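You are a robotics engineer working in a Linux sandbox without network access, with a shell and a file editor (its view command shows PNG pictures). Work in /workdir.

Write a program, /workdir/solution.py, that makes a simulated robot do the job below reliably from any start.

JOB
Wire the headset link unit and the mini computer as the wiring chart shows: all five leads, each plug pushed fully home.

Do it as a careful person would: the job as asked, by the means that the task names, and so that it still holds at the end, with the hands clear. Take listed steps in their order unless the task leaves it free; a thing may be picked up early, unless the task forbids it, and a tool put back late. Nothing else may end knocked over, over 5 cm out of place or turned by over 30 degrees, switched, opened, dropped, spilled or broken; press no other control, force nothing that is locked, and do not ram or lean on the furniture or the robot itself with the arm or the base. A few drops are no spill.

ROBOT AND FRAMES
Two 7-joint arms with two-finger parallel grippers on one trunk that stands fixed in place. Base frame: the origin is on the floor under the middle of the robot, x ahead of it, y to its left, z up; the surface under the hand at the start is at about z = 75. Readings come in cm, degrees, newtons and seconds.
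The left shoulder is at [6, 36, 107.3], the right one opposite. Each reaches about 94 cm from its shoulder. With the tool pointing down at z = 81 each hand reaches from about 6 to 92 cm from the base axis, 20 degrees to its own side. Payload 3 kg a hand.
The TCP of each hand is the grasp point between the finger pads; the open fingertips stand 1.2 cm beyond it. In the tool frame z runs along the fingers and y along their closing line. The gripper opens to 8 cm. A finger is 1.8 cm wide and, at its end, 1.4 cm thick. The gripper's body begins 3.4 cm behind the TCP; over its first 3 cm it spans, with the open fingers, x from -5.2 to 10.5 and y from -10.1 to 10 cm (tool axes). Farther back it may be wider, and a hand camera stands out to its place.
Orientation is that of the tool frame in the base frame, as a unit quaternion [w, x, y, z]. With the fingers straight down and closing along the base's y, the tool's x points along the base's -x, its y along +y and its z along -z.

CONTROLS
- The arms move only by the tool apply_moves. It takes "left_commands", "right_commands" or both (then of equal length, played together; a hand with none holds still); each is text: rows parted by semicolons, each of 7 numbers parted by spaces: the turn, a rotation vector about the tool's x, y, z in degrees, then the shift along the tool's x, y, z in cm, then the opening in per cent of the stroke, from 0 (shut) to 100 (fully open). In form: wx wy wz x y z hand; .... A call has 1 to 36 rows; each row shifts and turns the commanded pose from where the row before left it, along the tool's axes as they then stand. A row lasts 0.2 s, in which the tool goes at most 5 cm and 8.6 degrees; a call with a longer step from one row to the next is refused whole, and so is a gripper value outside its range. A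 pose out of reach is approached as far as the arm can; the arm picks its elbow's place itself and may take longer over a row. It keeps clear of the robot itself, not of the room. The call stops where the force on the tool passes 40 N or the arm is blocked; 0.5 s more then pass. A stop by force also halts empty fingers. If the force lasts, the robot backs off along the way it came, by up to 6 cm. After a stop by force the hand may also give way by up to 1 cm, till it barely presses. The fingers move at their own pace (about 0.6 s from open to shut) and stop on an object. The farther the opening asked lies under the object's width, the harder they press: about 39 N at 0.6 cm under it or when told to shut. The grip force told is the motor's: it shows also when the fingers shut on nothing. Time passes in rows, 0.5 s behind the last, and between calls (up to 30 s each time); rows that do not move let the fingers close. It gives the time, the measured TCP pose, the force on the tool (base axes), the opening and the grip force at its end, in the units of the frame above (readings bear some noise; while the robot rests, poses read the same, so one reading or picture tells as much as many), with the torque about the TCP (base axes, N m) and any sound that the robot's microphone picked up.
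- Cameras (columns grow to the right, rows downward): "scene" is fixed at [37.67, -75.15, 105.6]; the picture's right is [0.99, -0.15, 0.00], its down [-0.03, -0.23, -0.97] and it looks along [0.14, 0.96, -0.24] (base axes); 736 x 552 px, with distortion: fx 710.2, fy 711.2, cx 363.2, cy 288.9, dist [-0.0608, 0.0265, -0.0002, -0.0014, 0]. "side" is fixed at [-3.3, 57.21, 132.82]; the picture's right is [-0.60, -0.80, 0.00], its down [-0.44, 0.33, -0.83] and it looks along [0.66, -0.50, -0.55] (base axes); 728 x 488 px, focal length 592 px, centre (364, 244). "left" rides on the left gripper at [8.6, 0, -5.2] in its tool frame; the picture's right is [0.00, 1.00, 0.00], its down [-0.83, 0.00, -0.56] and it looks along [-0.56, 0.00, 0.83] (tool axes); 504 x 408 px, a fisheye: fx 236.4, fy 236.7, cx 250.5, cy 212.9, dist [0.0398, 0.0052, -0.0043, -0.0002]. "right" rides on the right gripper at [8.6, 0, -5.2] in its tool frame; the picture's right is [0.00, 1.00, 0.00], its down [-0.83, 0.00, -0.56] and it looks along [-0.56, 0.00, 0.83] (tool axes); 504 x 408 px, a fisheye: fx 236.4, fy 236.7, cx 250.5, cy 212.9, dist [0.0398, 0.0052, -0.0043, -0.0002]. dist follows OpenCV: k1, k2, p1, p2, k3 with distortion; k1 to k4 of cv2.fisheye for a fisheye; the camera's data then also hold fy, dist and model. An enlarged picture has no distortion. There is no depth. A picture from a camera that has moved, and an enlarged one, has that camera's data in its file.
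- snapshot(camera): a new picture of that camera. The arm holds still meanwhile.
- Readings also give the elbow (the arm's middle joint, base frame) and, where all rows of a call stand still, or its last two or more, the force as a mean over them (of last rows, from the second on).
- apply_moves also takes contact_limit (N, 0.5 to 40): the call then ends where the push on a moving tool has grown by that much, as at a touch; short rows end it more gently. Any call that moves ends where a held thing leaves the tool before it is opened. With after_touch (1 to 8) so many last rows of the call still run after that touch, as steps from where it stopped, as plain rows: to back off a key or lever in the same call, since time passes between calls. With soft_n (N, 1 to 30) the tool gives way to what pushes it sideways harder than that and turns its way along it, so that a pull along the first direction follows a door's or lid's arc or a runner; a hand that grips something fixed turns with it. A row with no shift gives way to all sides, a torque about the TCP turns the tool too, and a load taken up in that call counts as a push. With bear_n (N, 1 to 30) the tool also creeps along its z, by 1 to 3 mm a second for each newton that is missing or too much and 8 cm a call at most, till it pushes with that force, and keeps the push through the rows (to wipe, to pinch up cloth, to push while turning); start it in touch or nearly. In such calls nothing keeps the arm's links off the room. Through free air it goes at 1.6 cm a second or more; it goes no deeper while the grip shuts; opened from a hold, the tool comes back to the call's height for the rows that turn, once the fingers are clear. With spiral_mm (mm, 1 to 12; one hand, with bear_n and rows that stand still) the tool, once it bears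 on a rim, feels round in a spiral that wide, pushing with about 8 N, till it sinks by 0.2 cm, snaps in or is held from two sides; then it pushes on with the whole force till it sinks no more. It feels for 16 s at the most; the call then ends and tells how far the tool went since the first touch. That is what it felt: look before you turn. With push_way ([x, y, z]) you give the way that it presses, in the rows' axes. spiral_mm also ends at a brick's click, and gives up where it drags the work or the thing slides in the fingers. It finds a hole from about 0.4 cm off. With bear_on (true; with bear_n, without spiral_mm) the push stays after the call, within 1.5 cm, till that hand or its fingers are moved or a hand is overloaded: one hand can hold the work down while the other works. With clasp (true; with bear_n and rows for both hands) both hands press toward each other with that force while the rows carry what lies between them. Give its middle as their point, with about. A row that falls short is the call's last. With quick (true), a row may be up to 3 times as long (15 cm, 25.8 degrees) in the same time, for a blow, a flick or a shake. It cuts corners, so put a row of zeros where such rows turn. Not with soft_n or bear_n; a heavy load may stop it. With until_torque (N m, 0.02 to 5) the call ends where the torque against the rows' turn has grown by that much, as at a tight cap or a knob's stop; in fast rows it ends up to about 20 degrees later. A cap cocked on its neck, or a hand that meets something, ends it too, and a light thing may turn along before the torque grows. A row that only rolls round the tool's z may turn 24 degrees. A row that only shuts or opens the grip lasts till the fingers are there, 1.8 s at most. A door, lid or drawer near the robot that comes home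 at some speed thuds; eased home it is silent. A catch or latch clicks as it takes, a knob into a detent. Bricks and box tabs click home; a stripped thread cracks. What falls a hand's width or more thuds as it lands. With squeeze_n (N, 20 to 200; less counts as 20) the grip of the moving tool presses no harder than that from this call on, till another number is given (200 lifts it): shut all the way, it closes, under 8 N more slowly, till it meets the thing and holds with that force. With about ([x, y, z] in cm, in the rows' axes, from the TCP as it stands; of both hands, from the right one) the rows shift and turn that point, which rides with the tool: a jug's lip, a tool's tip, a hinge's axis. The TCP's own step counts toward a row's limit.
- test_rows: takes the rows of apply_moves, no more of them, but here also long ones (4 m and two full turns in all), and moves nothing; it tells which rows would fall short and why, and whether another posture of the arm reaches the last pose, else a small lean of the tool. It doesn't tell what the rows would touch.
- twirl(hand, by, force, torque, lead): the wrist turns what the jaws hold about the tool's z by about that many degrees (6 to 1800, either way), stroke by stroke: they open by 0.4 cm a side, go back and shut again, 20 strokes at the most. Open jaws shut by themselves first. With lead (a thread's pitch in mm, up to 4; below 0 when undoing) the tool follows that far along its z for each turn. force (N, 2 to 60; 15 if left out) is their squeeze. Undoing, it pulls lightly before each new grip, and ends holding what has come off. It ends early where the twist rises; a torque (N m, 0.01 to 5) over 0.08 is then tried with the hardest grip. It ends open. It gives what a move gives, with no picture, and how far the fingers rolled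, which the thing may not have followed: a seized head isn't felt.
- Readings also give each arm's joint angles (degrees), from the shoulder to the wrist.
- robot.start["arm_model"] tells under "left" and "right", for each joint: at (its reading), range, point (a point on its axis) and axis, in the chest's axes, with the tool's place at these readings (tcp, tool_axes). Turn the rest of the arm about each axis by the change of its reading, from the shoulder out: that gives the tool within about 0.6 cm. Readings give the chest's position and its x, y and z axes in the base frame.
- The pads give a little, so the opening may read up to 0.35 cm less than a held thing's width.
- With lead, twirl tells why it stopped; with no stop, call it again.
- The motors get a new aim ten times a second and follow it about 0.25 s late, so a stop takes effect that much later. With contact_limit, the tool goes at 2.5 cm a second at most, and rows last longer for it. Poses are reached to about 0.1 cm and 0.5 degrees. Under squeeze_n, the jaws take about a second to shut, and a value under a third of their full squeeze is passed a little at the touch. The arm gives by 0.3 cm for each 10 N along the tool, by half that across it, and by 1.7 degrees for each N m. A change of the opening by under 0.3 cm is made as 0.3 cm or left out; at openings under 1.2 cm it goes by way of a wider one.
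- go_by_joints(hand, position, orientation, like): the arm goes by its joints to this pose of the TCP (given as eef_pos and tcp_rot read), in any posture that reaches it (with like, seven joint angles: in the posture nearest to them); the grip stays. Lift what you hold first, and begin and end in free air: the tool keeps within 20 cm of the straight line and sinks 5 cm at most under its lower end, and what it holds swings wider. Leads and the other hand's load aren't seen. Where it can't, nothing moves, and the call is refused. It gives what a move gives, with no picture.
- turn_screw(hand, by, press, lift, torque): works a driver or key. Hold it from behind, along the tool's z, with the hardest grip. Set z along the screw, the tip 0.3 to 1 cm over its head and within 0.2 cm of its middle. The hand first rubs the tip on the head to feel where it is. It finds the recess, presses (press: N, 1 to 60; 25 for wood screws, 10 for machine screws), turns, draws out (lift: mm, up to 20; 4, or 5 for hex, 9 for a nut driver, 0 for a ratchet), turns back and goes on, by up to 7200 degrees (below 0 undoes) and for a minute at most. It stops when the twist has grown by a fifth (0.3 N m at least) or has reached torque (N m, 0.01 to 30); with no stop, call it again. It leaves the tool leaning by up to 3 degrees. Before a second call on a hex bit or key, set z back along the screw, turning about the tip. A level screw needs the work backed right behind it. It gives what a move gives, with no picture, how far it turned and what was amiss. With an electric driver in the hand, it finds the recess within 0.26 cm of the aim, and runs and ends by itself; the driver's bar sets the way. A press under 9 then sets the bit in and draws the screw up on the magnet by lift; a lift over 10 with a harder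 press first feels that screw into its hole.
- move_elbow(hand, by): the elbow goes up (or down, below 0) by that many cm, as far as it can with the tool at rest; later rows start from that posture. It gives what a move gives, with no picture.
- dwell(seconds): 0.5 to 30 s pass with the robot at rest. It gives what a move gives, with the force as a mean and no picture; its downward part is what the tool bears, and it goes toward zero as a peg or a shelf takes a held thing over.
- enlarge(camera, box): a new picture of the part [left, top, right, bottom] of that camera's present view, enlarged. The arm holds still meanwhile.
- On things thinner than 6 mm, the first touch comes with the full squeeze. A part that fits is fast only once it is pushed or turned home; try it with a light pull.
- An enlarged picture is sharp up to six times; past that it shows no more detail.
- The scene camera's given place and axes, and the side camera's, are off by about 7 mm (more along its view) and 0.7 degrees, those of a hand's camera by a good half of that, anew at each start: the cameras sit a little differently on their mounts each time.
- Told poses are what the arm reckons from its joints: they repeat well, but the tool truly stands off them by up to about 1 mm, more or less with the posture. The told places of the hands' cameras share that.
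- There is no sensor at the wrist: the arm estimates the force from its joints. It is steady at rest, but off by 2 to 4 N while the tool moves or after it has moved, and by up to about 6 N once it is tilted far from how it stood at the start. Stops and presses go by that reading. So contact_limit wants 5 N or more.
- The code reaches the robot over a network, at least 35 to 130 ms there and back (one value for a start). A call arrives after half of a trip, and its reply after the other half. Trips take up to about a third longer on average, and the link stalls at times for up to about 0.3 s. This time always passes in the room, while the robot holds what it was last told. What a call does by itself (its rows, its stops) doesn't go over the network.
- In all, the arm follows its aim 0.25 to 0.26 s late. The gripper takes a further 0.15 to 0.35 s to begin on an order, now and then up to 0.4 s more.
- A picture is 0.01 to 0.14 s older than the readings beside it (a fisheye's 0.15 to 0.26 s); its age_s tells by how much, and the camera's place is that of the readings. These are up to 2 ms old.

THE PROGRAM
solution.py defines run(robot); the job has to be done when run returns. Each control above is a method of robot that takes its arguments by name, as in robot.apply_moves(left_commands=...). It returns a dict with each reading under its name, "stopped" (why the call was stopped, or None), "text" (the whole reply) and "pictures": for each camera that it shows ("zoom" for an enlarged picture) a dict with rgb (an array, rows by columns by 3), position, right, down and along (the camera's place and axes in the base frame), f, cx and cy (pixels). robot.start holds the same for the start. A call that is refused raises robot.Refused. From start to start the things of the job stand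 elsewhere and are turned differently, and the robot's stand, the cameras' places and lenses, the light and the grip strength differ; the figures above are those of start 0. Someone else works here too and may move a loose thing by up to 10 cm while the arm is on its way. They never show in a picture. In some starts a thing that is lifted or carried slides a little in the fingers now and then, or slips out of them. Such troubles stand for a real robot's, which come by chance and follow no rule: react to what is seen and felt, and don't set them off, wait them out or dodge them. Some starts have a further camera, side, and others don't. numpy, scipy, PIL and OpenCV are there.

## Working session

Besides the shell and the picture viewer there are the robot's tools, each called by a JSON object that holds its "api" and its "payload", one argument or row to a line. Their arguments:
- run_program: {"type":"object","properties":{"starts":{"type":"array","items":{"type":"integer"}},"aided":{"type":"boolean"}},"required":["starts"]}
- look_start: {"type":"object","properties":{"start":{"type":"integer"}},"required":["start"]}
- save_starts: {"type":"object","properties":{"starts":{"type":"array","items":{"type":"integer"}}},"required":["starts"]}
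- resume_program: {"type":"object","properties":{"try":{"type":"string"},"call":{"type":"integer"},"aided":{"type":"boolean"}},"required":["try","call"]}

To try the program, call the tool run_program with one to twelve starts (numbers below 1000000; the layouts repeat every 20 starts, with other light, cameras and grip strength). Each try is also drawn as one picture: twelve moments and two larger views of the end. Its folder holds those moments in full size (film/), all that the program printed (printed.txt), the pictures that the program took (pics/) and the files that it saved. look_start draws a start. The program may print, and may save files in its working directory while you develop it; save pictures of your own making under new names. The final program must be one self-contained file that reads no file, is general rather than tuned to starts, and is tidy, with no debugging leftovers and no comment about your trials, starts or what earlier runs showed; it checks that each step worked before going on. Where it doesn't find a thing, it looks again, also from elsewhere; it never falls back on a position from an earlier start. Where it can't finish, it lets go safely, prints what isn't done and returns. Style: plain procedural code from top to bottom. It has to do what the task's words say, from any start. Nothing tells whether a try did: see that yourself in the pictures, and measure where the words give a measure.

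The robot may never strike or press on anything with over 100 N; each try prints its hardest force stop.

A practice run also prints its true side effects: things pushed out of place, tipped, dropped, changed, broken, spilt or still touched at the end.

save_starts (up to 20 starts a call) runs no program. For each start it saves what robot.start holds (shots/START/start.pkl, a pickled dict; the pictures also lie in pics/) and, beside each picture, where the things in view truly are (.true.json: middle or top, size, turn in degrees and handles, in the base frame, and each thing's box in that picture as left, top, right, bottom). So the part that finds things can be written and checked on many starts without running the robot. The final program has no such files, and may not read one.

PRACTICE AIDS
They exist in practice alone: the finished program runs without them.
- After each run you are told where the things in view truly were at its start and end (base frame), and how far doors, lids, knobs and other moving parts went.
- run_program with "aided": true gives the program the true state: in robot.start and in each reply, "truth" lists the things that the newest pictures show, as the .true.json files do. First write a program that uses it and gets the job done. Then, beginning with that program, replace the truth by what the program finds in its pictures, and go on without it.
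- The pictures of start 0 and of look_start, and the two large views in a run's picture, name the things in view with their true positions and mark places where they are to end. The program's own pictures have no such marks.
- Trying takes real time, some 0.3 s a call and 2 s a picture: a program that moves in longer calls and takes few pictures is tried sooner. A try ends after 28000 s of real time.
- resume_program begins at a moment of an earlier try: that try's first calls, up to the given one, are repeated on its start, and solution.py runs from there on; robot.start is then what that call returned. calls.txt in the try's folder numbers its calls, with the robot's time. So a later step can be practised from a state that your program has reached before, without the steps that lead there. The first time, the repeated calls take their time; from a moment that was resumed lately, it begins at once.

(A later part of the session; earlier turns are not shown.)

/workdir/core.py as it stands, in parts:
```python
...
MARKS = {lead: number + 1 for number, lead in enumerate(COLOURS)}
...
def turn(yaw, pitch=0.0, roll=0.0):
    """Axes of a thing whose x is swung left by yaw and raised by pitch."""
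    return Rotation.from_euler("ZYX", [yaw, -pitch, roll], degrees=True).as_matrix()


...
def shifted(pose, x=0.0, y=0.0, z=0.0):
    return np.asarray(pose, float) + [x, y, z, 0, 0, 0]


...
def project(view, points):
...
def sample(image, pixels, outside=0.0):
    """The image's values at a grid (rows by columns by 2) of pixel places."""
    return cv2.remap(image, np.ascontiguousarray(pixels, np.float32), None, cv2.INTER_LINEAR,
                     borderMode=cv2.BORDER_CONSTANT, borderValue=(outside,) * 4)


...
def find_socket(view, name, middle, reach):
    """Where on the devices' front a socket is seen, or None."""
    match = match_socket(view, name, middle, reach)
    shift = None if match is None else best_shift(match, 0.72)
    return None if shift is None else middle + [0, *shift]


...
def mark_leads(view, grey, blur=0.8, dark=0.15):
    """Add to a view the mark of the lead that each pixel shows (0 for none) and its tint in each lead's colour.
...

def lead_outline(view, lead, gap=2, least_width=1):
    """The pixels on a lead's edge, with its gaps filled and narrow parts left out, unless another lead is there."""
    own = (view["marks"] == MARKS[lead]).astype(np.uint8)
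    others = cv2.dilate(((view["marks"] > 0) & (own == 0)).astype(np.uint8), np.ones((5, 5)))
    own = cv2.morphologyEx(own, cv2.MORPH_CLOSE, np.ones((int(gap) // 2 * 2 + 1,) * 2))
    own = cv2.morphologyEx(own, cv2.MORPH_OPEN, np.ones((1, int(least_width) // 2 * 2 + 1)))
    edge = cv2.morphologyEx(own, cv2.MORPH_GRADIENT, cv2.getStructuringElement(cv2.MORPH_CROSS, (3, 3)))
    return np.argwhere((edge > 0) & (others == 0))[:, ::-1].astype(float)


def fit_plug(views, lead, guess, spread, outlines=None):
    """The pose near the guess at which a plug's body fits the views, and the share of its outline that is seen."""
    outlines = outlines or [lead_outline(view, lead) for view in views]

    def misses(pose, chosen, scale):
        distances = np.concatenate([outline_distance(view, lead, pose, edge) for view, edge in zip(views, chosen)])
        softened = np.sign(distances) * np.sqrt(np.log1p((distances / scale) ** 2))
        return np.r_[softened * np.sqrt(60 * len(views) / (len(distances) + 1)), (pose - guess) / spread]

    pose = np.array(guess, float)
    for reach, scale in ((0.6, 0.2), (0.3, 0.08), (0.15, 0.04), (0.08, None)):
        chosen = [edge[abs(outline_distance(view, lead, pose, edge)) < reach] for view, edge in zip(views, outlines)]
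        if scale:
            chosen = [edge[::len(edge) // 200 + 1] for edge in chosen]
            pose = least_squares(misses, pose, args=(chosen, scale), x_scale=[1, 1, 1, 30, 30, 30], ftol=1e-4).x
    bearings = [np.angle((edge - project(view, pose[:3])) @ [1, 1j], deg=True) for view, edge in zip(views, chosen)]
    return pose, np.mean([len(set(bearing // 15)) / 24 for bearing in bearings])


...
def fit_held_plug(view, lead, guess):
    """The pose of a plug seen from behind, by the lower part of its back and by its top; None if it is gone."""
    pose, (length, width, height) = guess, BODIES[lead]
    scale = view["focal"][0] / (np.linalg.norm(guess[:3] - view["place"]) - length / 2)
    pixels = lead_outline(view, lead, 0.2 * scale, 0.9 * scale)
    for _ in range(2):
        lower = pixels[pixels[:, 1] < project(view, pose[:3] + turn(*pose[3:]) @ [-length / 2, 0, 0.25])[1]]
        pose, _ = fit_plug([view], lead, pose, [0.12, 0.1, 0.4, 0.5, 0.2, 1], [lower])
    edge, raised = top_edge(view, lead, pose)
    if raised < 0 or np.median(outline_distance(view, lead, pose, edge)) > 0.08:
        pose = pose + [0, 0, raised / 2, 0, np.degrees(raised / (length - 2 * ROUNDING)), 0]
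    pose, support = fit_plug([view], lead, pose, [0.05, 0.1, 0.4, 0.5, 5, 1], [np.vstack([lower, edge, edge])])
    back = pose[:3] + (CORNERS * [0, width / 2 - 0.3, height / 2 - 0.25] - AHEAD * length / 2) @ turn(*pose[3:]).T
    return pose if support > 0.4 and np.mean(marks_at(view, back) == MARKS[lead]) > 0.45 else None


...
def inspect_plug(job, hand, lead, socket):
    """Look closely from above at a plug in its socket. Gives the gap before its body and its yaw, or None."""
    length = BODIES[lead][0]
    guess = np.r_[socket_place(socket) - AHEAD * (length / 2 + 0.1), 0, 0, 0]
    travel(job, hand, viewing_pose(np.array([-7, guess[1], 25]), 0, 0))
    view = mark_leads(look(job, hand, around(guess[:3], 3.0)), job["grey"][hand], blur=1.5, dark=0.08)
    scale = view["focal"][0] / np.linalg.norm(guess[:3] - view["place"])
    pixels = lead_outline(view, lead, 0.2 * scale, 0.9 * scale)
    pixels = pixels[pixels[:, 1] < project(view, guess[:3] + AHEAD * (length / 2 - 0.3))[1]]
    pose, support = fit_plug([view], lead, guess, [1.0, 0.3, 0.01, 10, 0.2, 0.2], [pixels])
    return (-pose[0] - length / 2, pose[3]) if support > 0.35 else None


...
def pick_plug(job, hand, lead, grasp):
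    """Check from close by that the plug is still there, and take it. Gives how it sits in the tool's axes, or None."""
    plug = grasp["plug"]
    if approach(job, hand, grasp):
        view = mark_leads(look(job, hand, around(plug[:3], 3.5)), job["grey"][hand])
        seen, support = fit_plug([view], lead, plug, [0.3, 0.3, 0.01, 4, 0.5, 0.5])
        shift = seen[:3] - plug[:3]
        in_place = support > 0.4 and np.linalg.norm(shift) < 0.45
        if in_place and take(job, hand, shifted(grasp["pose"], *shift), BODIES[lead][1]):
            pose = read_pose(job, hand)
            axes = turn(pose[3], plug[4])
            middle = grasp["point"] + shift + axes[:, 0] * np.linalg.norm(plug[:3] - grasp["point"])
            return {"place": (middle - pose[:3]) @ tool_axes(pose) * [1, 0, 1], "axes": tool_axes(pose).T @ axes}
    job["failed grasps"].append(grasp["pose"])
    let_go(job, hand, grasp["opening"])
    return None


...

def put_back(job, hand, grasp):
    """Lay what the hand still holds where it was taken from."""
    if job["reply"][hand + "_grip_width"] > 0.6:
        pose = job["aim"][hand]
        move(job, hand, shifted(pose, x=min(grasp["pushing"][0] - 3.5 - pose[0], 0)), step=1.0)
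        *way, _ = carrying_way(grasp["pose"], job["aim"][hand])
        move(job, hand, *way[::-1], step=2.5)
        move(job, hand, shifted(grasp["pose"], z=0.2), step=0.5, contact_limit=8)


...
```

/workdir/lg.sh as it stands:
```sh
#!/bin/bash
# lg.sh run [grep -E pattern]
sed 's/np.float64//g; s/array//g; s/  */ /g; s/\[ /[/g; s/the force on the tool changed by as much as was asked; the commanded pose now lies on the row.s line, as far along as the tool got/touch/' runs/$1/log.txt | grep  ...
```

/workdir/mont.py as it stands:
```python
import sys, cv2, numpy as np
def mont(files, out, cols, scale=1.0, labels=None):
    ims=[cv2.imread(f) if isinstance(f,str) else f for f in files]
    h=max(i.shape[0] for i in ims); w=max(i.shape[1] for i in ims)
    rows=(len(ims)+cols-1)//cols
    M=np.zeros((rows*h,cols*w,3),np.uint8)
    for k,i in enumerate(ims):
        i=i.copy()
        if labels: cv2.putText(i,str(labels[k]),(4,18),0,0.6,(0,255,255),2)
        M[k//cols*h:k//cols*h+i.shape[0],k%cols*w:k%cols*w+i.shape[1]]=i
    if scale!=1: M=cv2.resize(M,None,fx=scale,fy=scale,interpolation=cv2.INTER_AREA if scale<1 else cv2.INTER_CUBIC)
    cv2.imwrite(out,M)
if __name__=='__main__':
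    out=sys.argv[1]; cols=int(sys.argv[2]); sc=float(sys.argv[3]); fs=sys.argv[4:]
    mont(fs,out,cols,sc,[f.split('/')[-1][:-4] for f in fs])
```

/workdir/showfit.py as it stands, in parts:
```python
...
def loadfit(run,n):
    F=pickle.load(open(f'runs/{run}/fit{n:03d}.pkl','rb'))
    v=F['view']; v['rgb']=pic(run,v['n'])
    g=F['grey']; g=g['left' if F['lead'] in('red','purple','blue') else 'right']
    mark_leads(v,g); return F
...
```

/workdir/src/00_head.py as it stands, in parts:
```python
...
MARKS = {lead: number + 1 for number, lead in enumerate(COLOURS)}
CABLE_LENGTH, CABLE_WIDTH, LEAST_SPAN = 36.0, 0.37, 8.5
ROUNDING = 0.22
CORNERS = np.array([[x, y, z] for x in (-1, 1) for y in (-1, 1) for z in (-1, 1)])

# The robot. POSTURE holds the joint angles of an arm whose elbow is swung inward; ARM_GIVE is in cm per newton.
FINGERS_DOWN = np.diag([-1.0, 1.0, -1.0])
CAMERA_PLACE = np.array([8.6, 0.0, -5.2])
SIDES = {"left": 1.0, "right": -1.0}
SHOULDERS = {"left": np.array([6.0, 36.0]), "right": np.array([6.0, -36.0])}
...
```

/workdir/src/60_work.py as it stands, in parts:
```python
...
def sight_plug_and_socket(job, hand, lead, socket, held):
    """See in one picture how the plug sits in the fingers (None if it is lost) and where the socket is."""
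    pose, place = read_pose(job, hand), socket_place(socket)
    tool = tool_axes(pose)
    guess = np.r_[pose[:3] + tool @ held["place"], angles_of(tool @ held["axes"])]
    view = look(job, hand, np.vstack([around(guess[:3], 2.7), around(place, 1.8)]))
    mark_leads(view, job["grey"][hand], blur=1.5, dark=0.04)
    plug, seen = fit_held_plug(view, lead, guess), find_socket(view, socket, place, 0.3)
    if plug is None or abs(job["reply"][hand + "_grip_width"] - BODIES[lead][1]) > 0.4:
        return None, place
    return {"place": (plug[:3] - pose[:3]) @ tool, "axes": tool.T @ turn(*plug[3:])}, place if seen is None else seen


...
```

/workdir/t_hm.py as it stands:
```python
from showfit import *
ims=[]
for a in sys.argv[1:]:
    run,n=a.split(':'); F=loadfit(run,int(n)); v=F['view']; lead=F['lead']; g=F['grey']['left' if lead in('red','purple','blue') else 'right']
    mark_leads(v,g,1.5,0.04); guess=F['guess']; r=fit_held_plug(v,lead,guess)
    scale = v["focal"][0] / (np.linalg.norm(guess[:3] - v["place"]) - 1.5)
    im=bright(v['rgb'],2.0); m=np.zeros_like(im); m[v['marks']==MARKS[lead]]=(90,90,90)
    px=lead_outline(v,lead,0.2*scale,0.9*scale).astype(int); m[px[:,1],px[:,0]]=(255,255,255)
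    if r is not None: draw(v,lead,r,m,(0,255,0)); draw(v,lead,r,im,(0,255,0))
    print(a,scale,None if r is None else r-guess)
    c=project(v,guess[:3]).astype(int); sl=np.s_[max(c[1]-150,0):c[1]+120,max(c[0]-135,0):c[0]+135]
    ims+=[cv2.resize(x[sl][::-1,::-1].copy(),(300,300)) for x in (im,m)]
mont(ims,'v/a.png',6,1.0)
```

View /workdir/v/a.png

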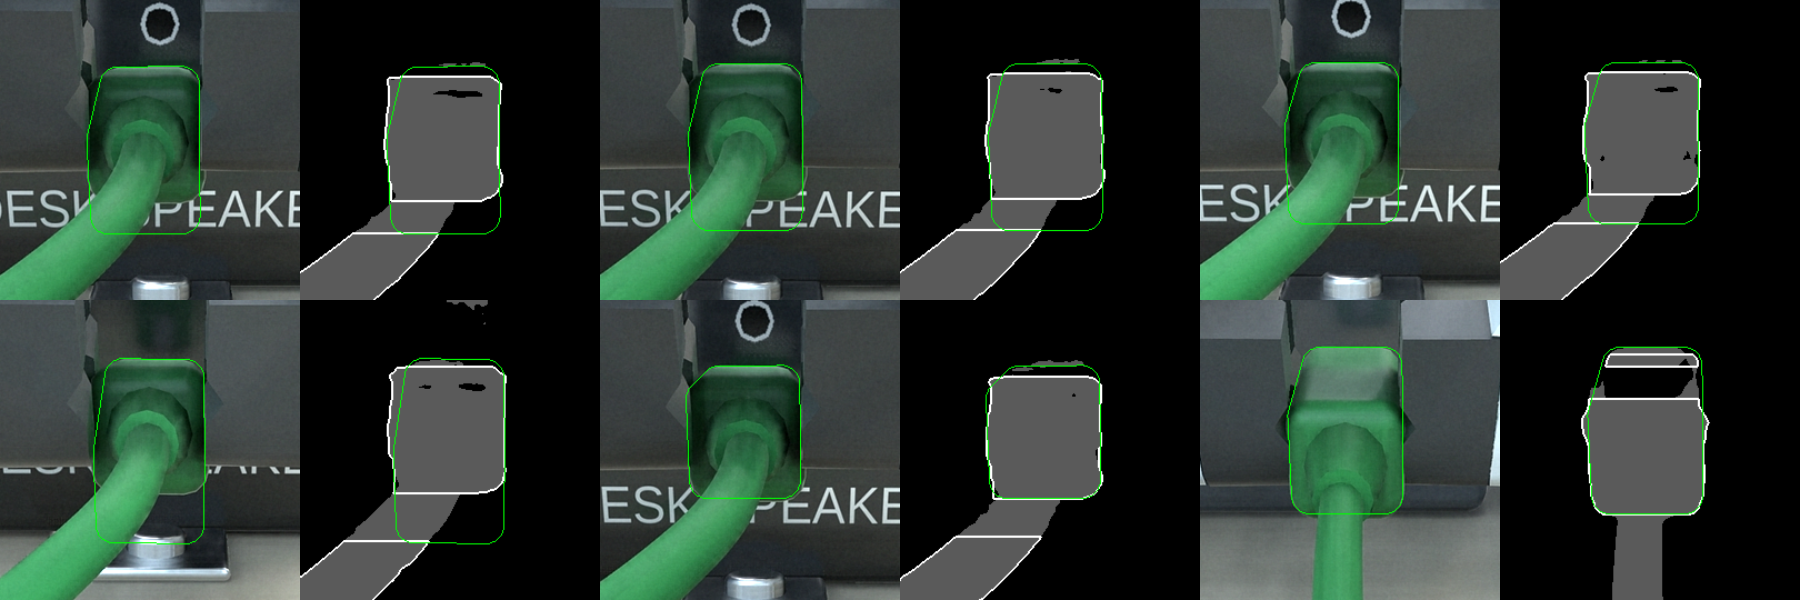

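```bash
cd /workdir && nproc && cat > t_hall.py <<'E'
from showfit import *
import core, os, re
from multiprocessing import Pool
old=core.lead_outline
def make(kind):
    def lo(view, lead, gap=2, least_width=1):
        own = (view["marks"] == MARKS[lead]).astype(np.uint8)
        others = cv2.dilate(((view["marks"] > 0) & (own == 0)).astype(np.uint8), np.ones((5, 5)))
        own = cv2.morphologyEx(own, cv2.MORPH_CLOSE, np.ones((int(gap) // 2 * 2 + 1,) * 2))
        w=int(least_width) // 2 * 2 + 1
        h=int(least_width*kind) // 2 * 2 + 1
        own = cv2.morphologyEx(own, cv2.MORPH_OPEN, np.ones((h,w)))
        edge = cv2.morphologyEx(own, cv2.MORPH_GRADIENT, cv2.getStructuringElement(cv2.MORPH_CROSS, (3, 3)))
        return np.argwhere((edge > 0) & (others == 0))[:, ::-1].astype(float)
    return lo
def job(a):
    run,n=a
    try: F=loadfit(run,n)
    except Exception as e: return None
    v=F['view']; lead=F['lead']; g=F['grey']['left' if lead in('red','purple','blue') else 'right']
    mark_leads(v,g,1.5,0.04); out=[]
    for k in (0,0.35,0.55,0.75):
        core.lead_outline=make(k)
        try: r=core.fit_held_plug(v,lead,F['guess'])
        except Exception as e: r=None
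        out.append(np.full(6,np.nan) if r is None else r-F['guess'])
    return run,n,lead,np.array(out)
items=[]
for run in sorted(os.listdir('runs')):
    if run[:3] in('016','017','021','022') and os.path.exists(f'runs/{run}/log.txt'):
        for l in open(f'runs/{run}/log.txt'):
            m=re.match(r'\s*\S+ #(\d+)\s+held',l)
            if m: items.append((run,int(m.group(1))))
print(len(items))
with Pool(4) as p: R=[r for r in p.map(job,items,8) if r]
pickle.dump(R,open('hall.pkl','wb'))
A=np.array([r[3] for r in R]); print(A.shape)
for k in range(4): print(k,'none',np.isnan(A[:,k,0]).sum(),'rms',np.sqrt(np.nanmean(A[:,k]**2,0)),'pitch>4',(abs(A[:,k,4])>4).sum())
for r in R:
    a=r[3]
    if np.isnan(a).any() or np.ptp(a[:,4])>1.5 or np.ptp(a[:,2])>0.05 or np.ptp(a[:,1])>0.04 or abs(a[:,4]).max()>4: print(r[0],r[1],r[2],'pitch',a[:,4].round(1),'z',a[:,2],'y',a[:,1])
E
time python3 t_hall.py
```

```text
2
450
(450, 4, 6)
0 none 0 rms [0.14 0.03 0.06 0.12 1.75 0.3 ] pitch>4 17
1 none 0 rms [0.17 0.03 0.06 0.12 1.63 0.3 ] pitch>4 13
2 none 0 rms [0.19 0.03 0.06 0.12 1.68 0.29] pitch>4 13
3 none 0 rms [0.21 0.03 0.06 0.11 1.7  0.3 ] pitch>4 13
016_start12 358 green pitch [-1.   0.   0.   0.1] z [ 0.01 -0.05 -0.05 -0.06] y [0.02 0.04 0.04 0.04]
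016_start13 360 green pitch [0.2 0.6 0.9 0.9] z [ 0.02 -0.02 -0.04 -0.04] y [-0.02 -0.03 -0.03 -0.03]
016_start14 72 red pitch [0.6 0.9 1.1 1.4] z [-0.04 -0.07 -0.09 -0.09] y [0.03 0.03 0.04 0.04]
016_start14 330 green pitch [3.  3.6 3.8 3.8] z [-0.02 -0.06 -0.07 -0.07] y [-0.01 -0.   -0.   -0.  ]
016_start15 72 red pitch [0.3 1.1 1.1 1.1] z [-0.03 -0.07 -0.08 -0.1 ] y [-0.01 -0.01 -0.01 -0.01]
016_start15 303 yellow pitch [5.7 5.9 5.9 6.2] z [-0.09 -0.09 -0.1  -0.12] y [-0. -0. -0. -0.]
016_start16 243 red pitch [6.7 7.  7.2 7.5] z [-0.07 -0.1  -0.11 -0.11] y [-0.02 -0.03 -0.03 -0.03]
016_start16 245 red pitch [0.2 0.5 1.  1. ] z [ 0.02  0.01 -0.04 -0.04] y [ 0.  0. -0. -0.]
016_start17 360 green pitch [7.9 1.9 2.2 2.2] z [-0.08  0.05  0.05  0.04] y [ 0.    0.01 -0.   -0.  ]
016_start18 102 red pitch [0.8 1.3 1.5 1.6] z [ 0.01 -0.03 -0.04 -0.06] y [-0.  0.  0.  0.]
016_start18 327 green pitch [0.3 0.8 1.1 1.1] z [-0.06 -0.09 -0.1  -0.11] y [-0.03 -0.03 -0.03 -0.04]
016_start7 391 green pitch [-0.1  0.1  0.6  0.6] z [-0.   -0.03 -0.06 -0.06] y [-0.02 -0.02 -0.01 -0.01]
017_start25 183 purple pitch [19.1 19.1 19.5 19.5] z [0.38 0.38 0.38 0.37] y [0.02 0.02 0.02 0.02]
017_start44 219 red pitch [1.4 1.7 1.9 2.2] z [-0.05 -0.08 -0.1  -0.1 ] y [0.07 0.08 0.09 0.09]
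017_start46 72 red pitch [0.9 1.7 1.7 1.9] z [-0.09 -0.14 -0.14 -0.16] y [ 0.   -0.01 -0.01 -0.01]
017_start46 201 blue pitch [4.3 4.3 4.3 4.3] z [-0.   -0.01 -0.01 -0.02] y [0.01 0.01 0.01 0.01]
017_start46 334 yellow pitch [5.1 5.1 5.1 5.1] z [-0.08 -0.08 -0.08 -0.09] y [-0.02 -0.02 -0.02 -0.02]
017_start49 165 red pitch [5.  5.3 5.9 5.9] z [-0.05 -0.07 -0.09 -0.09] y [-0.02 -0.01  0.    0.  ]
017_start49 384 green pitch [-5.7 -5.2 -5.2 -4.9] z [0.16 0.12 0.11 0.1 ] y [-0.01 -0.01 -0.01 -0.01]
017_start49 386 green pitch [-0.1  0.4  0.4  0.7] z [ 0.01 -0.02 -0.04 -0.05] y [0.01 0.01 0.01 0.01]
021_start211 168 blue pitch [4. 4. 4. 4.] z [-0.   -0.01 -0.01 -0.01] y [-0.01 -0.01 -0.01 -0.01]
021_start211 270 yellow pitch [9.1 9.4 9.7 9.7] z [-0.25 -0.25 -0.26 -0.26] y [0.02 0.02 0.02 0.02]
021_start213 76 red pitch [0.5 1.1 1.3 1.6] z [-0.06 -0.08 -0.12 -0.12] y [0.04 0.04 0.04 0.04]
021_start219 168 red pitch [0.1 0.6 0.9 0.9] z [ 0.01 -0.02 -0.04 -0.05] y [-0.04 -0.05 -0.06 -0.05]
021_start219 234 blue pitch [-11.3 -11.3 -11.  -11. ] z [-0.22 -0.23 -0.24 -0.24] y [-0.04 -0.04 -0.03 -0.03]
021_start249 363 green pitch [0.4 0.9 0.9 1.4] z [-0.09 -0.12 -0.12 -0.15] y [-0.03 -0.04 -0.04 -0.04]
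021_start253 326 yellow pitch [4.1 4.4 4.4 4.4] z [-0.03 -0.03 -0.03 -0.04] y [0.03 0.03 0.03 0.03]
022_start219 166 red pitch [0.3 0.5 1.1 1.1] z [-0.05 -0.08 -0.11 -0.12] y [0.03 0.02 0.01 0.01]
022_start301 168 red pitch [0.6 0.8 1.1 1.4] z [ 0.01 -0.02 -0.04 -0.04] y [0.03 0.03 0.03 0.04]
022_start305 183 purple pitch [-4.8 -4.8 -4.8 -4.8] z [0.18 0.18 0.18 0.18] y [-0.03 -0.02 -0.02 -0.02]
022_start310 385 green pitch [-0.3 -0.   0.5  0.5] z [-0.04 -0.06 -0.1  -0.1 ] y [0.01 0.01 0.02 0.02]
022_start313 103 red pitch [0.3 0.8 1.1 1.1] z [-0.04 -0.07 -0.08 -0.09] y [-0.02 -0.02 -0.02 -0.02]
022_start319 139 red pitch [0.1 0.3 0.6 0.6] z [-0.06 -0.09 -0.1  -0.11] y [0.02 0.02 0.02 0.02]
022_start319 388 green pitch [8.8 1.  1.  1.3] z [-0.15  0.01  0.01 -0.  ] y [0.02 0.04 0.04 0.03]
022_start319 411 green pitch [8.5 0.8 1.  1.2] z [-0.11  0.05  0.04  0.04] y [ 0.  0. -0.  0.]
022_start319 434 green pitch [7.3 0.1 0.4 0.8] z [-0.08  0.07  0.06  0.05] y [0.04 0.03 0.05 0.04]
022_start319 436 green pitch [ 6.4 -6.9 -6.6 -6.4] z [-0.18  0.11  0.1   0.08] y [-0.03 -0.02 -0.02 -0.03]
real	1m22.625s
user	2m17.928s
sys	0m9.841s
```

```bash
cd /workdir && cp -r src src_022 && python3 - <<'E'
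import re
p='src/40_leads.py'; s=open(p).read()
old=s[s.index('def lead_outline'):s.index('def fit_plug')]
new='''def lead_outline(view, lead, body=None):
    """The pixels on a lead's edge, unless another lead is there.

    Given the middle of a plug's body that is seen from close by, only that body's edge: no highlights and no cable.
    """
    own = (view["marks"] == MARKS[lead]).astype(np.uint8)
    others = cv2.dilate(((view["marks"] > 0) & (own == 0)).astype(np.uint8), np.ones((5, 5)))
    scale = 0 if body is None else view["focal"][0] / np.linalg.norm(body - view["place"])
    own = cv2.morphologyEx(own, cv2.MORPH_CLOSE, np.ones((max(int(0.1 * scale), 1) * 2 + 1,) * 2))
    own = cv2.morphologyEx(own, cv2.MORPH_OPEN, np.ones((1, int(0.45 * scale) * 2 + 1)))
    edge = cv2.morphologyEx(own, cv2.MORPH_GRADIENT, cv2.getStructuringElement(cv2.MORPH_CROSS, (3, 3)))
    pixels = np.argwhere((edge > 0) & (others == 0))[:, ::-1].astype(float)
    if body is None:
        return pixels
    inward = project(view, body) - pixels
    within = np.round(pixels + 4 * inward / np.maximum(np.linalg.norm(inward, axis=1, keepdims=True), 4)).astype(int)
    return pixels[own[within[:, 1].clip(0, len(own) - 1), within[:, 0].clip(0, own.shape[1] - 1)] > 0]


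'''
s=s.replace(old,new)
s=s.replace('''    scale = view["focal"][0] / (np.linalg.norm(guess[:3] - view["place"]) - length / 2)
    pixels = lead_outline(view, lead, 0.2 * scale, 0.9 * scale)
''','''    pixels = lead_outline(view, lead, guess[:3] - turn(*guess[3:])[:, 0] * length / 2)
''')
s=s.replace('''    scale = view["focal"][0] / np.linalg.norm(guess[:3] - view["place"])
    pixels = lead_outline(view, lead, 0.2 * scale, 0.9 * scale)
''','''    pixels = lead_outline(view, lead, guess[:3])
''')
open(p,'w').write(s)
E
./mk.sh dev2.py; cat src_022/[0-9]*.py > core_old.py
cat > t_hall.py <<'E'
from showfit import *
import core, core_old, os, re
from multiprocessing import Pool
def insp(c,view,lead,socket):
    c.travel=lambda *a:None; c.look=lambda *a:view
    return c.inspect_plug({'grey':{'h':view['g']}},'h',lead,socket)
def job(a):
    run,n,kind=a
    try: F=loadfit(run,n)
    except Exception as e: return None
    v=F['view']; lead=F['lead']; g=F['grey']['left' if lead in('red','purple','blue') else 'right']; out=[]
    if kind=='held':
        mark_leads(v,g,1.5,0.04)
        for c in (core_old,core):
            r=c.fit_held_plug(v,lead,F['guess'])
            out.append(np.full(6,np.nan) if r is None else r-F['guess'])
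    else:
        v['g']=g
        for c in (core_old,core):
            r=insp(c,v,lead,F['guess']); out.append([np.nan]*2 if r is None else r)
    return run,n,lead,np.array(out),kind
items=[]
for run in sorted(os.listdir('runs')):
    if run[:3] in('016','017','021','022') and os.path.exists(f'runs/{run}/log.txt'):
        for l in open(f'runs/{run}/log.txt'):
            m=re.match(r'\s*\S+ #(\d+)\s+(held|inspect)',l)
            if m: items.append((run,int(m.group(1)),m.group(2)))
print(len(items))
with Pool(2) as p: R0=[r for r in p.map(job,items,8) if r]
R=[r for r in R0 if r[4]=='held']
A=np.array([r[3] for r in R]); print(A.shape)
for k in range(2): print(k,'none',np.isnan(A[:,k,0]).sum(),'rms',np.sqrt(np.nanmean(A[:,k]**2,0)),'pitch>4',(abs(A[:,k,4])>4).sum())
for r in R:
    a=r[3]
    if np.isnan(a).any() or np.ptp(a[:,4])>0.8 or np.ptp(a[:,2])>0.03 or np.ptp(a[:,1])>0.02: print(r[0],r[1],r[2],'pitch',a[:,4].round(1),'z',a[:,2],'y',a[:,1])
R=[r for r in R0 if r[4]!='held']
A=np.array([r[3] for r in R]); print(A.shape)
for k in range(2): print(k,'none',np.isnan(A[:,k,0]).sum(),'mean',np.nanmean(A[:,k],0),'std',np.nanstd(A[:,k],0),'>0.15',(A[:,k,0]>0.15).sum())
for r in R:
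    a=r[3]
    if np.isnan(a).any() or np.ptp(a[:,0])>0.04 or np.ptp(a[:,1])>0.7: print(r[0],r[1],r[2],a[0],a[1])
E
time python3 t_hall.py
```

```text
910
(450, 2, 6)
0 none 0 rms [0.14 0.03 0.06 0.12 1.75 0.3 ] pitch>4 17
1 none 1 rms [0.13 0.03 0.06 0.12 1.56 0.3 ] pitch>4 12
016_start17 360 green pitch [7.9 1.7] z [-0.08  0.05] y [0. 0.]
021_start213 259 purple pitch [0.7 nan] z [0.22  nan] y [0.06  nan]
022_start319 388 green pitch [8.8 0.6] z [-0.15  0.03] y [0.02 0.03]
022_start319 411 green pitch [8.5 0.5] z [-0.11  0.05] y [0. 0.]
022_start319 434 green pitch [7.3 0.1] z [-0.08  0.08] y [0.04 0.05]
022_start319 436 green pitch [6.4 3.8] z [-0.18 -0.13] y [-0.03 -0.03]
(460, 2, 2)
0 none 0 mean [0.01 0.03] std [0.06 0.42] >0.15 8
1 none 0 mean [0.01 0.04] std [0.06 0.42] >0.15 8
real	1m41.124s
user	2m47.201s
sys	0m15.008s
```

```bash
cd /workdir && sed -i 's/px=lead_outline(v,lead,0.2\*scale,0.9\*scale)/px=lead_outline(v,lead,guess[:3]-turn(*guess[3:])[:,0]*1.5)/' t_hm.py && sed -i 's/    print(a,scale/    draw(v,lead,guess,m,(0,255,255))\n    print(a,scale/; s/-150,0/-190,0/; s/c\[1\]+120/c[1]+150/; s/-135,0/-170,0/; s/+135/+170/' t_hm.py && python3 t_hm.py 021_start213:259 022_start319:388 016_start17:360 017_start25:183 021_start219:234 021_start211:270; ./lg.sh 021_start213 . 200 | grep -E '#2[56][0-9] '
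```

```text
021_start213:259 72.25521612008798 None
022_start319:388 85.68603070684613 [ 0.09  0.03  0.03  0.08  0.55 -0.44]
016_start17:360 99.68082235884135 [ 0.19  0.    0.05 -0.01  1.69  0.02]
017_start25:183 78.35055977233039 [ 0.05  0.02  0.38  0.18 19.08 -1.11]
021_start219:234 87.00976392699981 [  0.34  -0.04  -0.22   0.15 -11.27  -0.73]
021_start211:270 85.96978936475168 [ 0.06  0.02 -0.25  0.08  9.13 -0.47]
 333.4 #250 survey left [-3. 18.18 0. ] p1+1 b2+0
 333.4 #250 state purple in [0.09] [-14.6 13.2 0.7 48.6 -2.4 1. ] todo ['link VIDEO']
 333.4 #251 plan link VIDEO (([-14.9, 13.4, 1.3, 61.6, 0. , 0. ]), (3.8), (-2.15), False)
 333.4 #251 DRAG None
 337.9 #253 near [-0.03 0.03 -0. 0.57 -0.22 0.39] support 0.96
 344.4 #257 take True [0.17 -0.03 0.23] 2.02 2.1 -108 -51 126 126 69 42 31
 349.0 #259 held [0.53 0.06 0.22 0.06 0.66 -0.47]
 349.0 #259 socket link VIDEO [0.02 0.06] width 2.0
 357.3 #268 push 0.55:5 0.09:11 0.18:13 0.30:12* 0.11:18 0.01:24 F [-3. 2. 3.] -130 -53 132 103 51 50 -23
 357.3 #268 plug_in link VIDEO True
```

View /workdir/v/a.png

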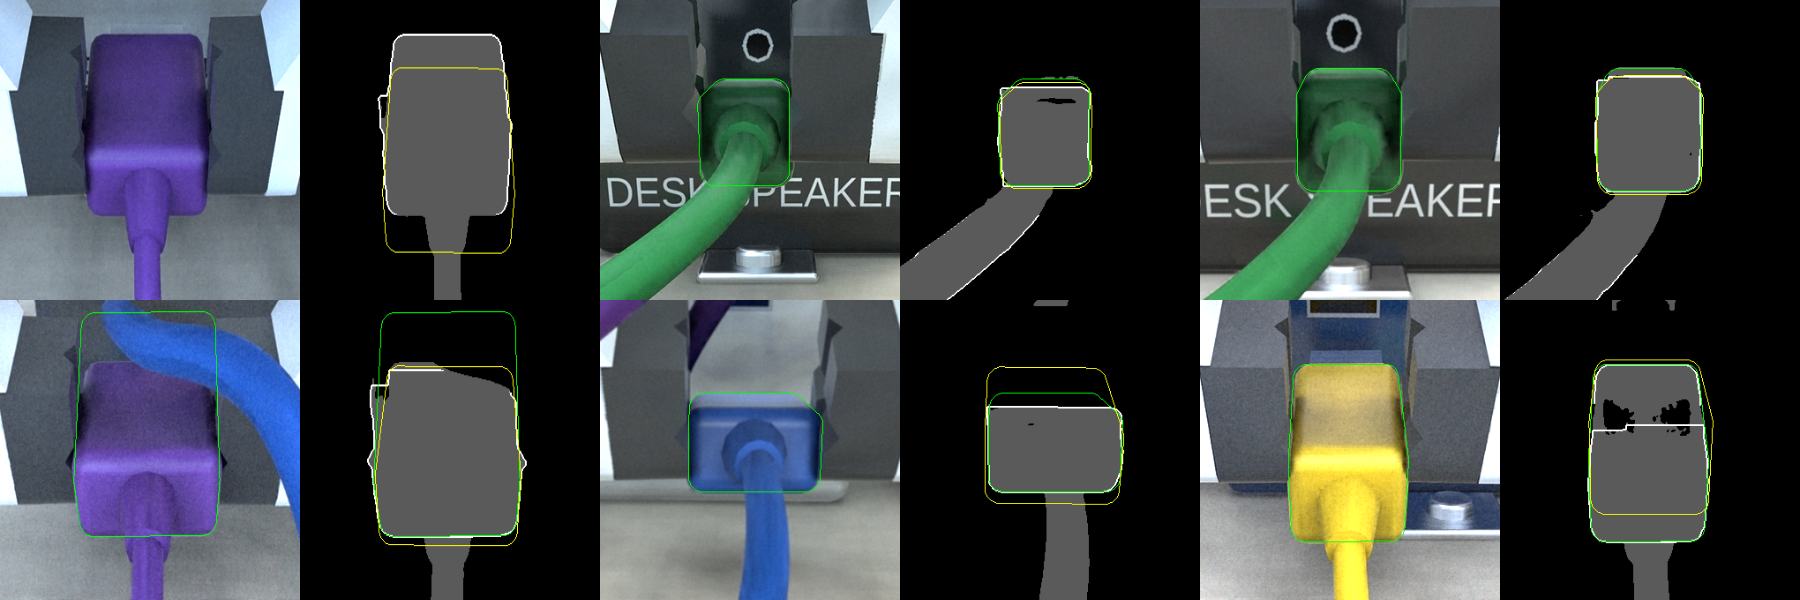

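```bash
cd /workdir && python3 - <<'E'
p='src/60_work.py'; s=open(p).read()
old='''    plug, seen = fit_held_plug(view, lead, guess), find_socket(view, socket, place, 0.3)
'''
new='''    fits = (fit_held_plug(view, lead, shifted(guess, z=slip)) for slip in (0, 0.45, -0.45))
    plug, seen = next((fit for fit in fits if fit is not None), None), find_socket(view, socket, place, 0.3)
'''
assert old in s
open(p,'w').write(s.replace(old,new))
p='src/00_head.py'; s=open(p).read()
old='''CABLE_LENGTH, CABLE_WIDTH, LEAST_SPAN = 36.0, 0.37, 8.5
ROUNDING = 0.22
CORNERS = np.array([[x, y, z] for x in (-1, 1) for y in (-1, 1) for z in (-1, 1)])
'''
new='''CORNERS = np.array([[x, y, z] for x in (-1, 1) for y in (-1, 1) for z in (-1, 1)])
ROUNDING = 0.22

# The cables. A loose plug that lies nearer to its mate than LEAST_SPAN is pushed away by the cable's bend.
CABLE_LENGTH, CABLE_WIDTH, LEAST_SPAN = 36.0, 0.37, 8.5
'''
assert old in s
open(p,'w').write(s.replace(old,new))
E
./mk.sh dev2.py; cat > t_h3.py <<'E'
from showfit import *
import os,re,random
items=[('021_start213',259)]
al=[]
for run in sorted(os.listdir('runs')):
    if run[:3] in('022',) and os.path.exists(f'runs/{run}/log.txt'):
        for l in open(f'runs/{run}/log.txt'):
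            m=re.match(r'\s*\S+ #(\d+)\s+(held)',l)
            if m: al.append((run,int(m.group(1))))
random.seed(1); items+=random.sample(al,30)
bad=0;none=0;tot=0
for run,n in items:
    F=loadfit(run,n); v=F['view']; lead=F['lead']; g=F['grey']['left' if lead in('red','purple','blue') else 'right']
    mark_leads(v,g,1.5,0.04); ref=F['fit'][0]; row=[]
    for dz in (0,0.3,-0.3,0.6,-0.6,0.9,-0.9):
        guess=shifted(F['guess'],z=dz)
        fits=(fit_held_plug(v,lead,shifted(guess,z=s)) for s in (0,0.45,-0.45))
        r=next((f for f in fits if f is not None),None)
        tip=lambda p:p[:3]+turn(*p[3:])[:,0]*2.6
        row.append('  none     ' if r is None else '%5.2f/%5.1f'%(tip(r)[2]-tip(ref)[2],r[4]-ref[4]))
    print(run[9:],n,lead[0],*row)
E
python3 t_h3.py
```

```text
213 259 p -0.03/  0.3 -0.02/ -0.0 -0.07/  0.9 -0.03/  0.8   none      -0.07/  1.7   none     
256 315 y  0.00/  0.0 -0.01/ -0.2  0.00/ -0.0  0.01/  0.1  0.00/ -0.0 -0.01/ -0.2  0.00/ -0.0
310 100 p  0.00/  0.0 -0.01/ -0.0 -0.01/ -0.0  0.00/  0.0 -0.00/ -0.0 -0.00/ -0.0  0.00/  0.2
319 434 g -0.17/ -7.2 -0.18/ -7.2 -0.17/ -7.2 -0.17/ -7.1 -0.17/ -7.2 -0.18/ -7.4   none     
319 287 y  0.00/  0.0  0.01/ -0.0  0.01/ -0.0  0.01/ -0.0  0.00/ -0.0  0.01/  0.0  0.00/ -0.0
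219 355 g  0.00/  0.0  0.01/  0.0 -0.00/ -0.2  0.00/ -0.2  0.01/  0.0 -0.00/  0.2  0.01/  0.0
304 135 p  0.00/  0.0  0.00/  0.0 -0.00/ -0.0 -0.00/ -0.2 -0.00/ -0.0 -0.01/ -0.3 -0.00/ -0.0
256 245 r  0.00/  0.0 -0.00/ -0.2 -0.01/ -0.0 -0.01/ -0.2 -0.01/ -0.0 -0.00/ -0.2 -0.01/ -0.0
308 136 r  0.00/  0.0  0.01/  0.0  0.00/  0.0  0.01/  0.0  0.01/  0.2  0.02/  0.0  0.01/  0.0
307 326 y  0.00/  0.0 -0.01/  0.0 -0.01/ -0.0 -0.01/  0.0 -0.01/ -0.0 -0.02/ -0.3 -0.02/ -0.0
307 441 g  0.00/  0.0 -0.01/ -0.0  0.00/  0.0 -0.00/ -0.3  0.00/  0.0 -0.00/ -0.2   none     
313 148 b  0.00/  0.0  0.01/  0.0  0.01/  0.2  0.01/  0.3  0.02/  0.2  0.01/ -0.0  0.00/ -0.0
305 311 y  0.00/  0.0 -0.01/ -0.5 -0.01/ -0.3  0.00/ -0.5 -0.01/ -0.3 -0.02/ -0.1 -0.01/ -0.2
301 288 y  0.00/  0.0  0.01/  0.2  0.01/  0.2  0.00/ -0.0  0.01/  0.2  0.02/  0.3  0.00/  0.2
256 153 p  0.00/  0.0  0.00/  0.0 -0.00/ -0.0  0.00/ -0.0  0.00/  0.0 -0.01/ -0.0 -0.00/ -0.0
308 102 p  0.00/  0.0  0.01/  0.0  0.00/  0.0  0.01/  0.0  0.00/  0.0  0.00/ -0.0 -0.01/ -0.2
219 166 r  0.00/  0.0 -0.01/ -0.2 -0.01/ -0.2 -0.00/ -0.2 -0.00/ -0.2  0.00/  0.0 -0.00/ -0.2
305 346 g  0.00/  0.0  0.01/ -0.2 -0.00/ -0.2 -0.00/ -0.2  0.00/ -0.2 -0.02/  0.5 -0.00/ -0.2
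307 225 p  0.00/  0.0  0.01/  0.0  0.00/  0.0 -0.00/ -0.2  0.00/  0.0  0.01/  0.0  0.00/  0.0
310 274 b  0.00/  0.0 -0.01/  0.0 -0.01/ -0.0 -0.01/  0.0 -0.00/ -0.0 -0.01/ -0.0 -0.01/ -0.0
219 75 p  0.00/  0.0  0.01/  0.0  0.00/  0.0 -0.01/ -0.2  0.00/  0.0  0.00/ -0.0  0.00/  0.0
319 250 b  0.00/  0.0 -0.01/  0.0 -0.01/  0.2 -0.00/  0.0 -0.01/ -0.0  0.01/ -0.0 -0.00/ -0.1
304 221 r  0.01/  0.6  0.01/ -0.2  0.01/  0.3  0.02/  0.0  0.02/  0.6  0.03/ -0.2  0.01/  0.3
301 398 g  0.00/  0.0  0.01/ -0.2 -0.01/  0.5  0.01/  0.0 -0.01/ -0.0  0.00/  0.0 -0.00/  0.5
310 206 y  0.00/  0.0  0.01/  0.0  0.01/ -0.0  0.02/  0.0  0.00/ -0.0  0.01/ -0.0  0.00/ -0.0
256 181 p  0.00/  0.0 -0.00/ -0.0 -0.01/ -0.0 -0.00/ -0.0 -0.00/ -0.0  0.00/  0.2 -0.01/  0.0
305 75 b  0.00/  0.0  0.01/ -0.3 -0.02/  0.2 -0.01/ -0.2 -0.01/ -0.0  0.01/ -0.2 -0.02/ -0.1
313 361 g  0.00/  0.0 -0.01/ -0.2 -0.00/ -0.2 -0.00/ -0.2 -0.01/ -0.2 -0.01/ -0.2 -0.01/ -0.2
219 137 r  0.00/  0.0  0.01/  0.0  0.01/  0.3  0.01/ -0.5  0.01/  0.5  0.01/ -0.3  0.02/  0.6
310 319 b  0.00/  0.0  0.01/  0.0 -0.00/ -0.0  0.01/  0.0  0.01/  0.2  0.00/ -0.0   none     
308 348 g  0.00/  0.0 -0.01/ -0.2  0.00/ -0.2 -0.01/ -0.2 -0.01/ -0.2 -0.01/  0.2  0.00/  0.0
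```

```bash
cd /workdir && python3 - <<'E'
p='src/60_work.py'; s=open(p).read()
old='''    else:
        put_back(job, hand, grasp)
'''
new='''    else:
        job["failed grasps"].append(grasp["pose"])
        put_back(job, hand, grasp)
'''
assert old in s
open(p,'w').write(s.replace(old,new))
E
./mk.sh dev2.py; diff -r src_022 src | head -80; awk 'length>120' core.py; df -h /workdir | tail -1
```

```text
diff -r src_022/00_head.py src/00_head.py
59,60d58
< CABLE_LENGTH, CABLE_WIDTH, LEAST_SPAN = 36.0, 0.37, 8.5
< ROUNDING = 0.22
61a60,63
> ROUNDING = 0.22
> 
> # The cables. A loose plug that lies nearer to its mate than LEAST_SPAN is pushed away by the cable's bend.
> CABLE_LENGTH, CABLE_WIDTH, LEAST_SPAN = 36.0, 0.37, 8.5
diff -r src_022/40_leads.py src/40_leads.py
57,58c57,61
< def lead_outline(view, lead, gap=2, least_width=1):
<     """The pixels on a lead's edge, with its gaps filled and narrow parts left out, unless another lead is there."""
---
> def lead_outline(view, lead, body=None):
>     """The pixels on a lead's edge, unless another lead is there.
> 
>     Given the middle of a plug's body that is seen from close by, only that body's edge: no highlights and no cable.
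>     """
61,62c64,66
<     own = cv2.morphologyEx(own, cv2.MORPH_CLOSE, np.ones((int(gap) // 2 * 2 + 1,) * 2))
<     own = cv2.morphologyEx(own, cv2.MORPH_OPEN, np.ones((1, int(least_width) // 2 * 2 + 1)))
---
>     scale = 0 if body is None else view["focal"][0] / np.linalg.norm(body - view["place"])
>     own = cv2.morphologyEx(own, cv2.MORPH_CLOSE, np.ones((max(int(0.1 * scale), 1) * 2 + 1,) * 2))
>     own = cv2.morphologyEx(own, cv2.MORPH_OPEN, np.ones((1, int(0.45 * scale) * 2 + 1)))
64c68,73
<     return np.argwhere((edge > 0) & (others == 0))[:, ::-1].astype(float)
---
>     pixels = np.argwhere((edge > 0) & (others == 0))[:, ::-1].astype(float)
>     if body is None:
>         return pixels
>     inward = project(view, body) - pixels
>     within = np.round(pixels + 4 * inward / np.maximum(np.linalg.norm(inward, axis=1, keepdims=True), 4)).astype(int)
>     return pixels[own[within[:, 1].clip(0, len(own) - 1), within[:, 0].clip(0, own.shape[1] - 1)] > 0]
106,107c115
<     scale = view["focal"][0] / (np.linalg.norm(guess[:3] - view["place"]) - length / 2)
<     pixels = lead_outline(view, lead, 0.2 * scale, 0.9 * scale)
---
>     pixels = lead_outline(view, lead, guess[:3] - turn(*guess[3:])[:, 0] * length / 2)
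241,242c249
<     scale = view["focal"][0] / np.linalg.norm(guess[:3] - view["place"])
<     pixels = lead_outline(view, lead, 0.2 * scale, 0.9 * scale)
---
>     pixels = lead_outline(view, lead, guess[:3])
diff -r src_022/60_work.py src/60_work.py
95c95,96
<     plug, seen = fit_held_plug(view, lead, guess), find_socket(view, socket, place, 0.3)
---
>     fits = (fit_held_plug(view, lead, shifted(guess, z=slip)) for slip in (0, 0.45, -0.45))
>     plug, seen = next((fit for fit in fits if fit is not None), None), find_socket(view, socket, place, 0.3)
183a185
>         job["failed grasps"].append(grasp["pose"])
/dev/vda        252G  4.8G   77G   6% /
```

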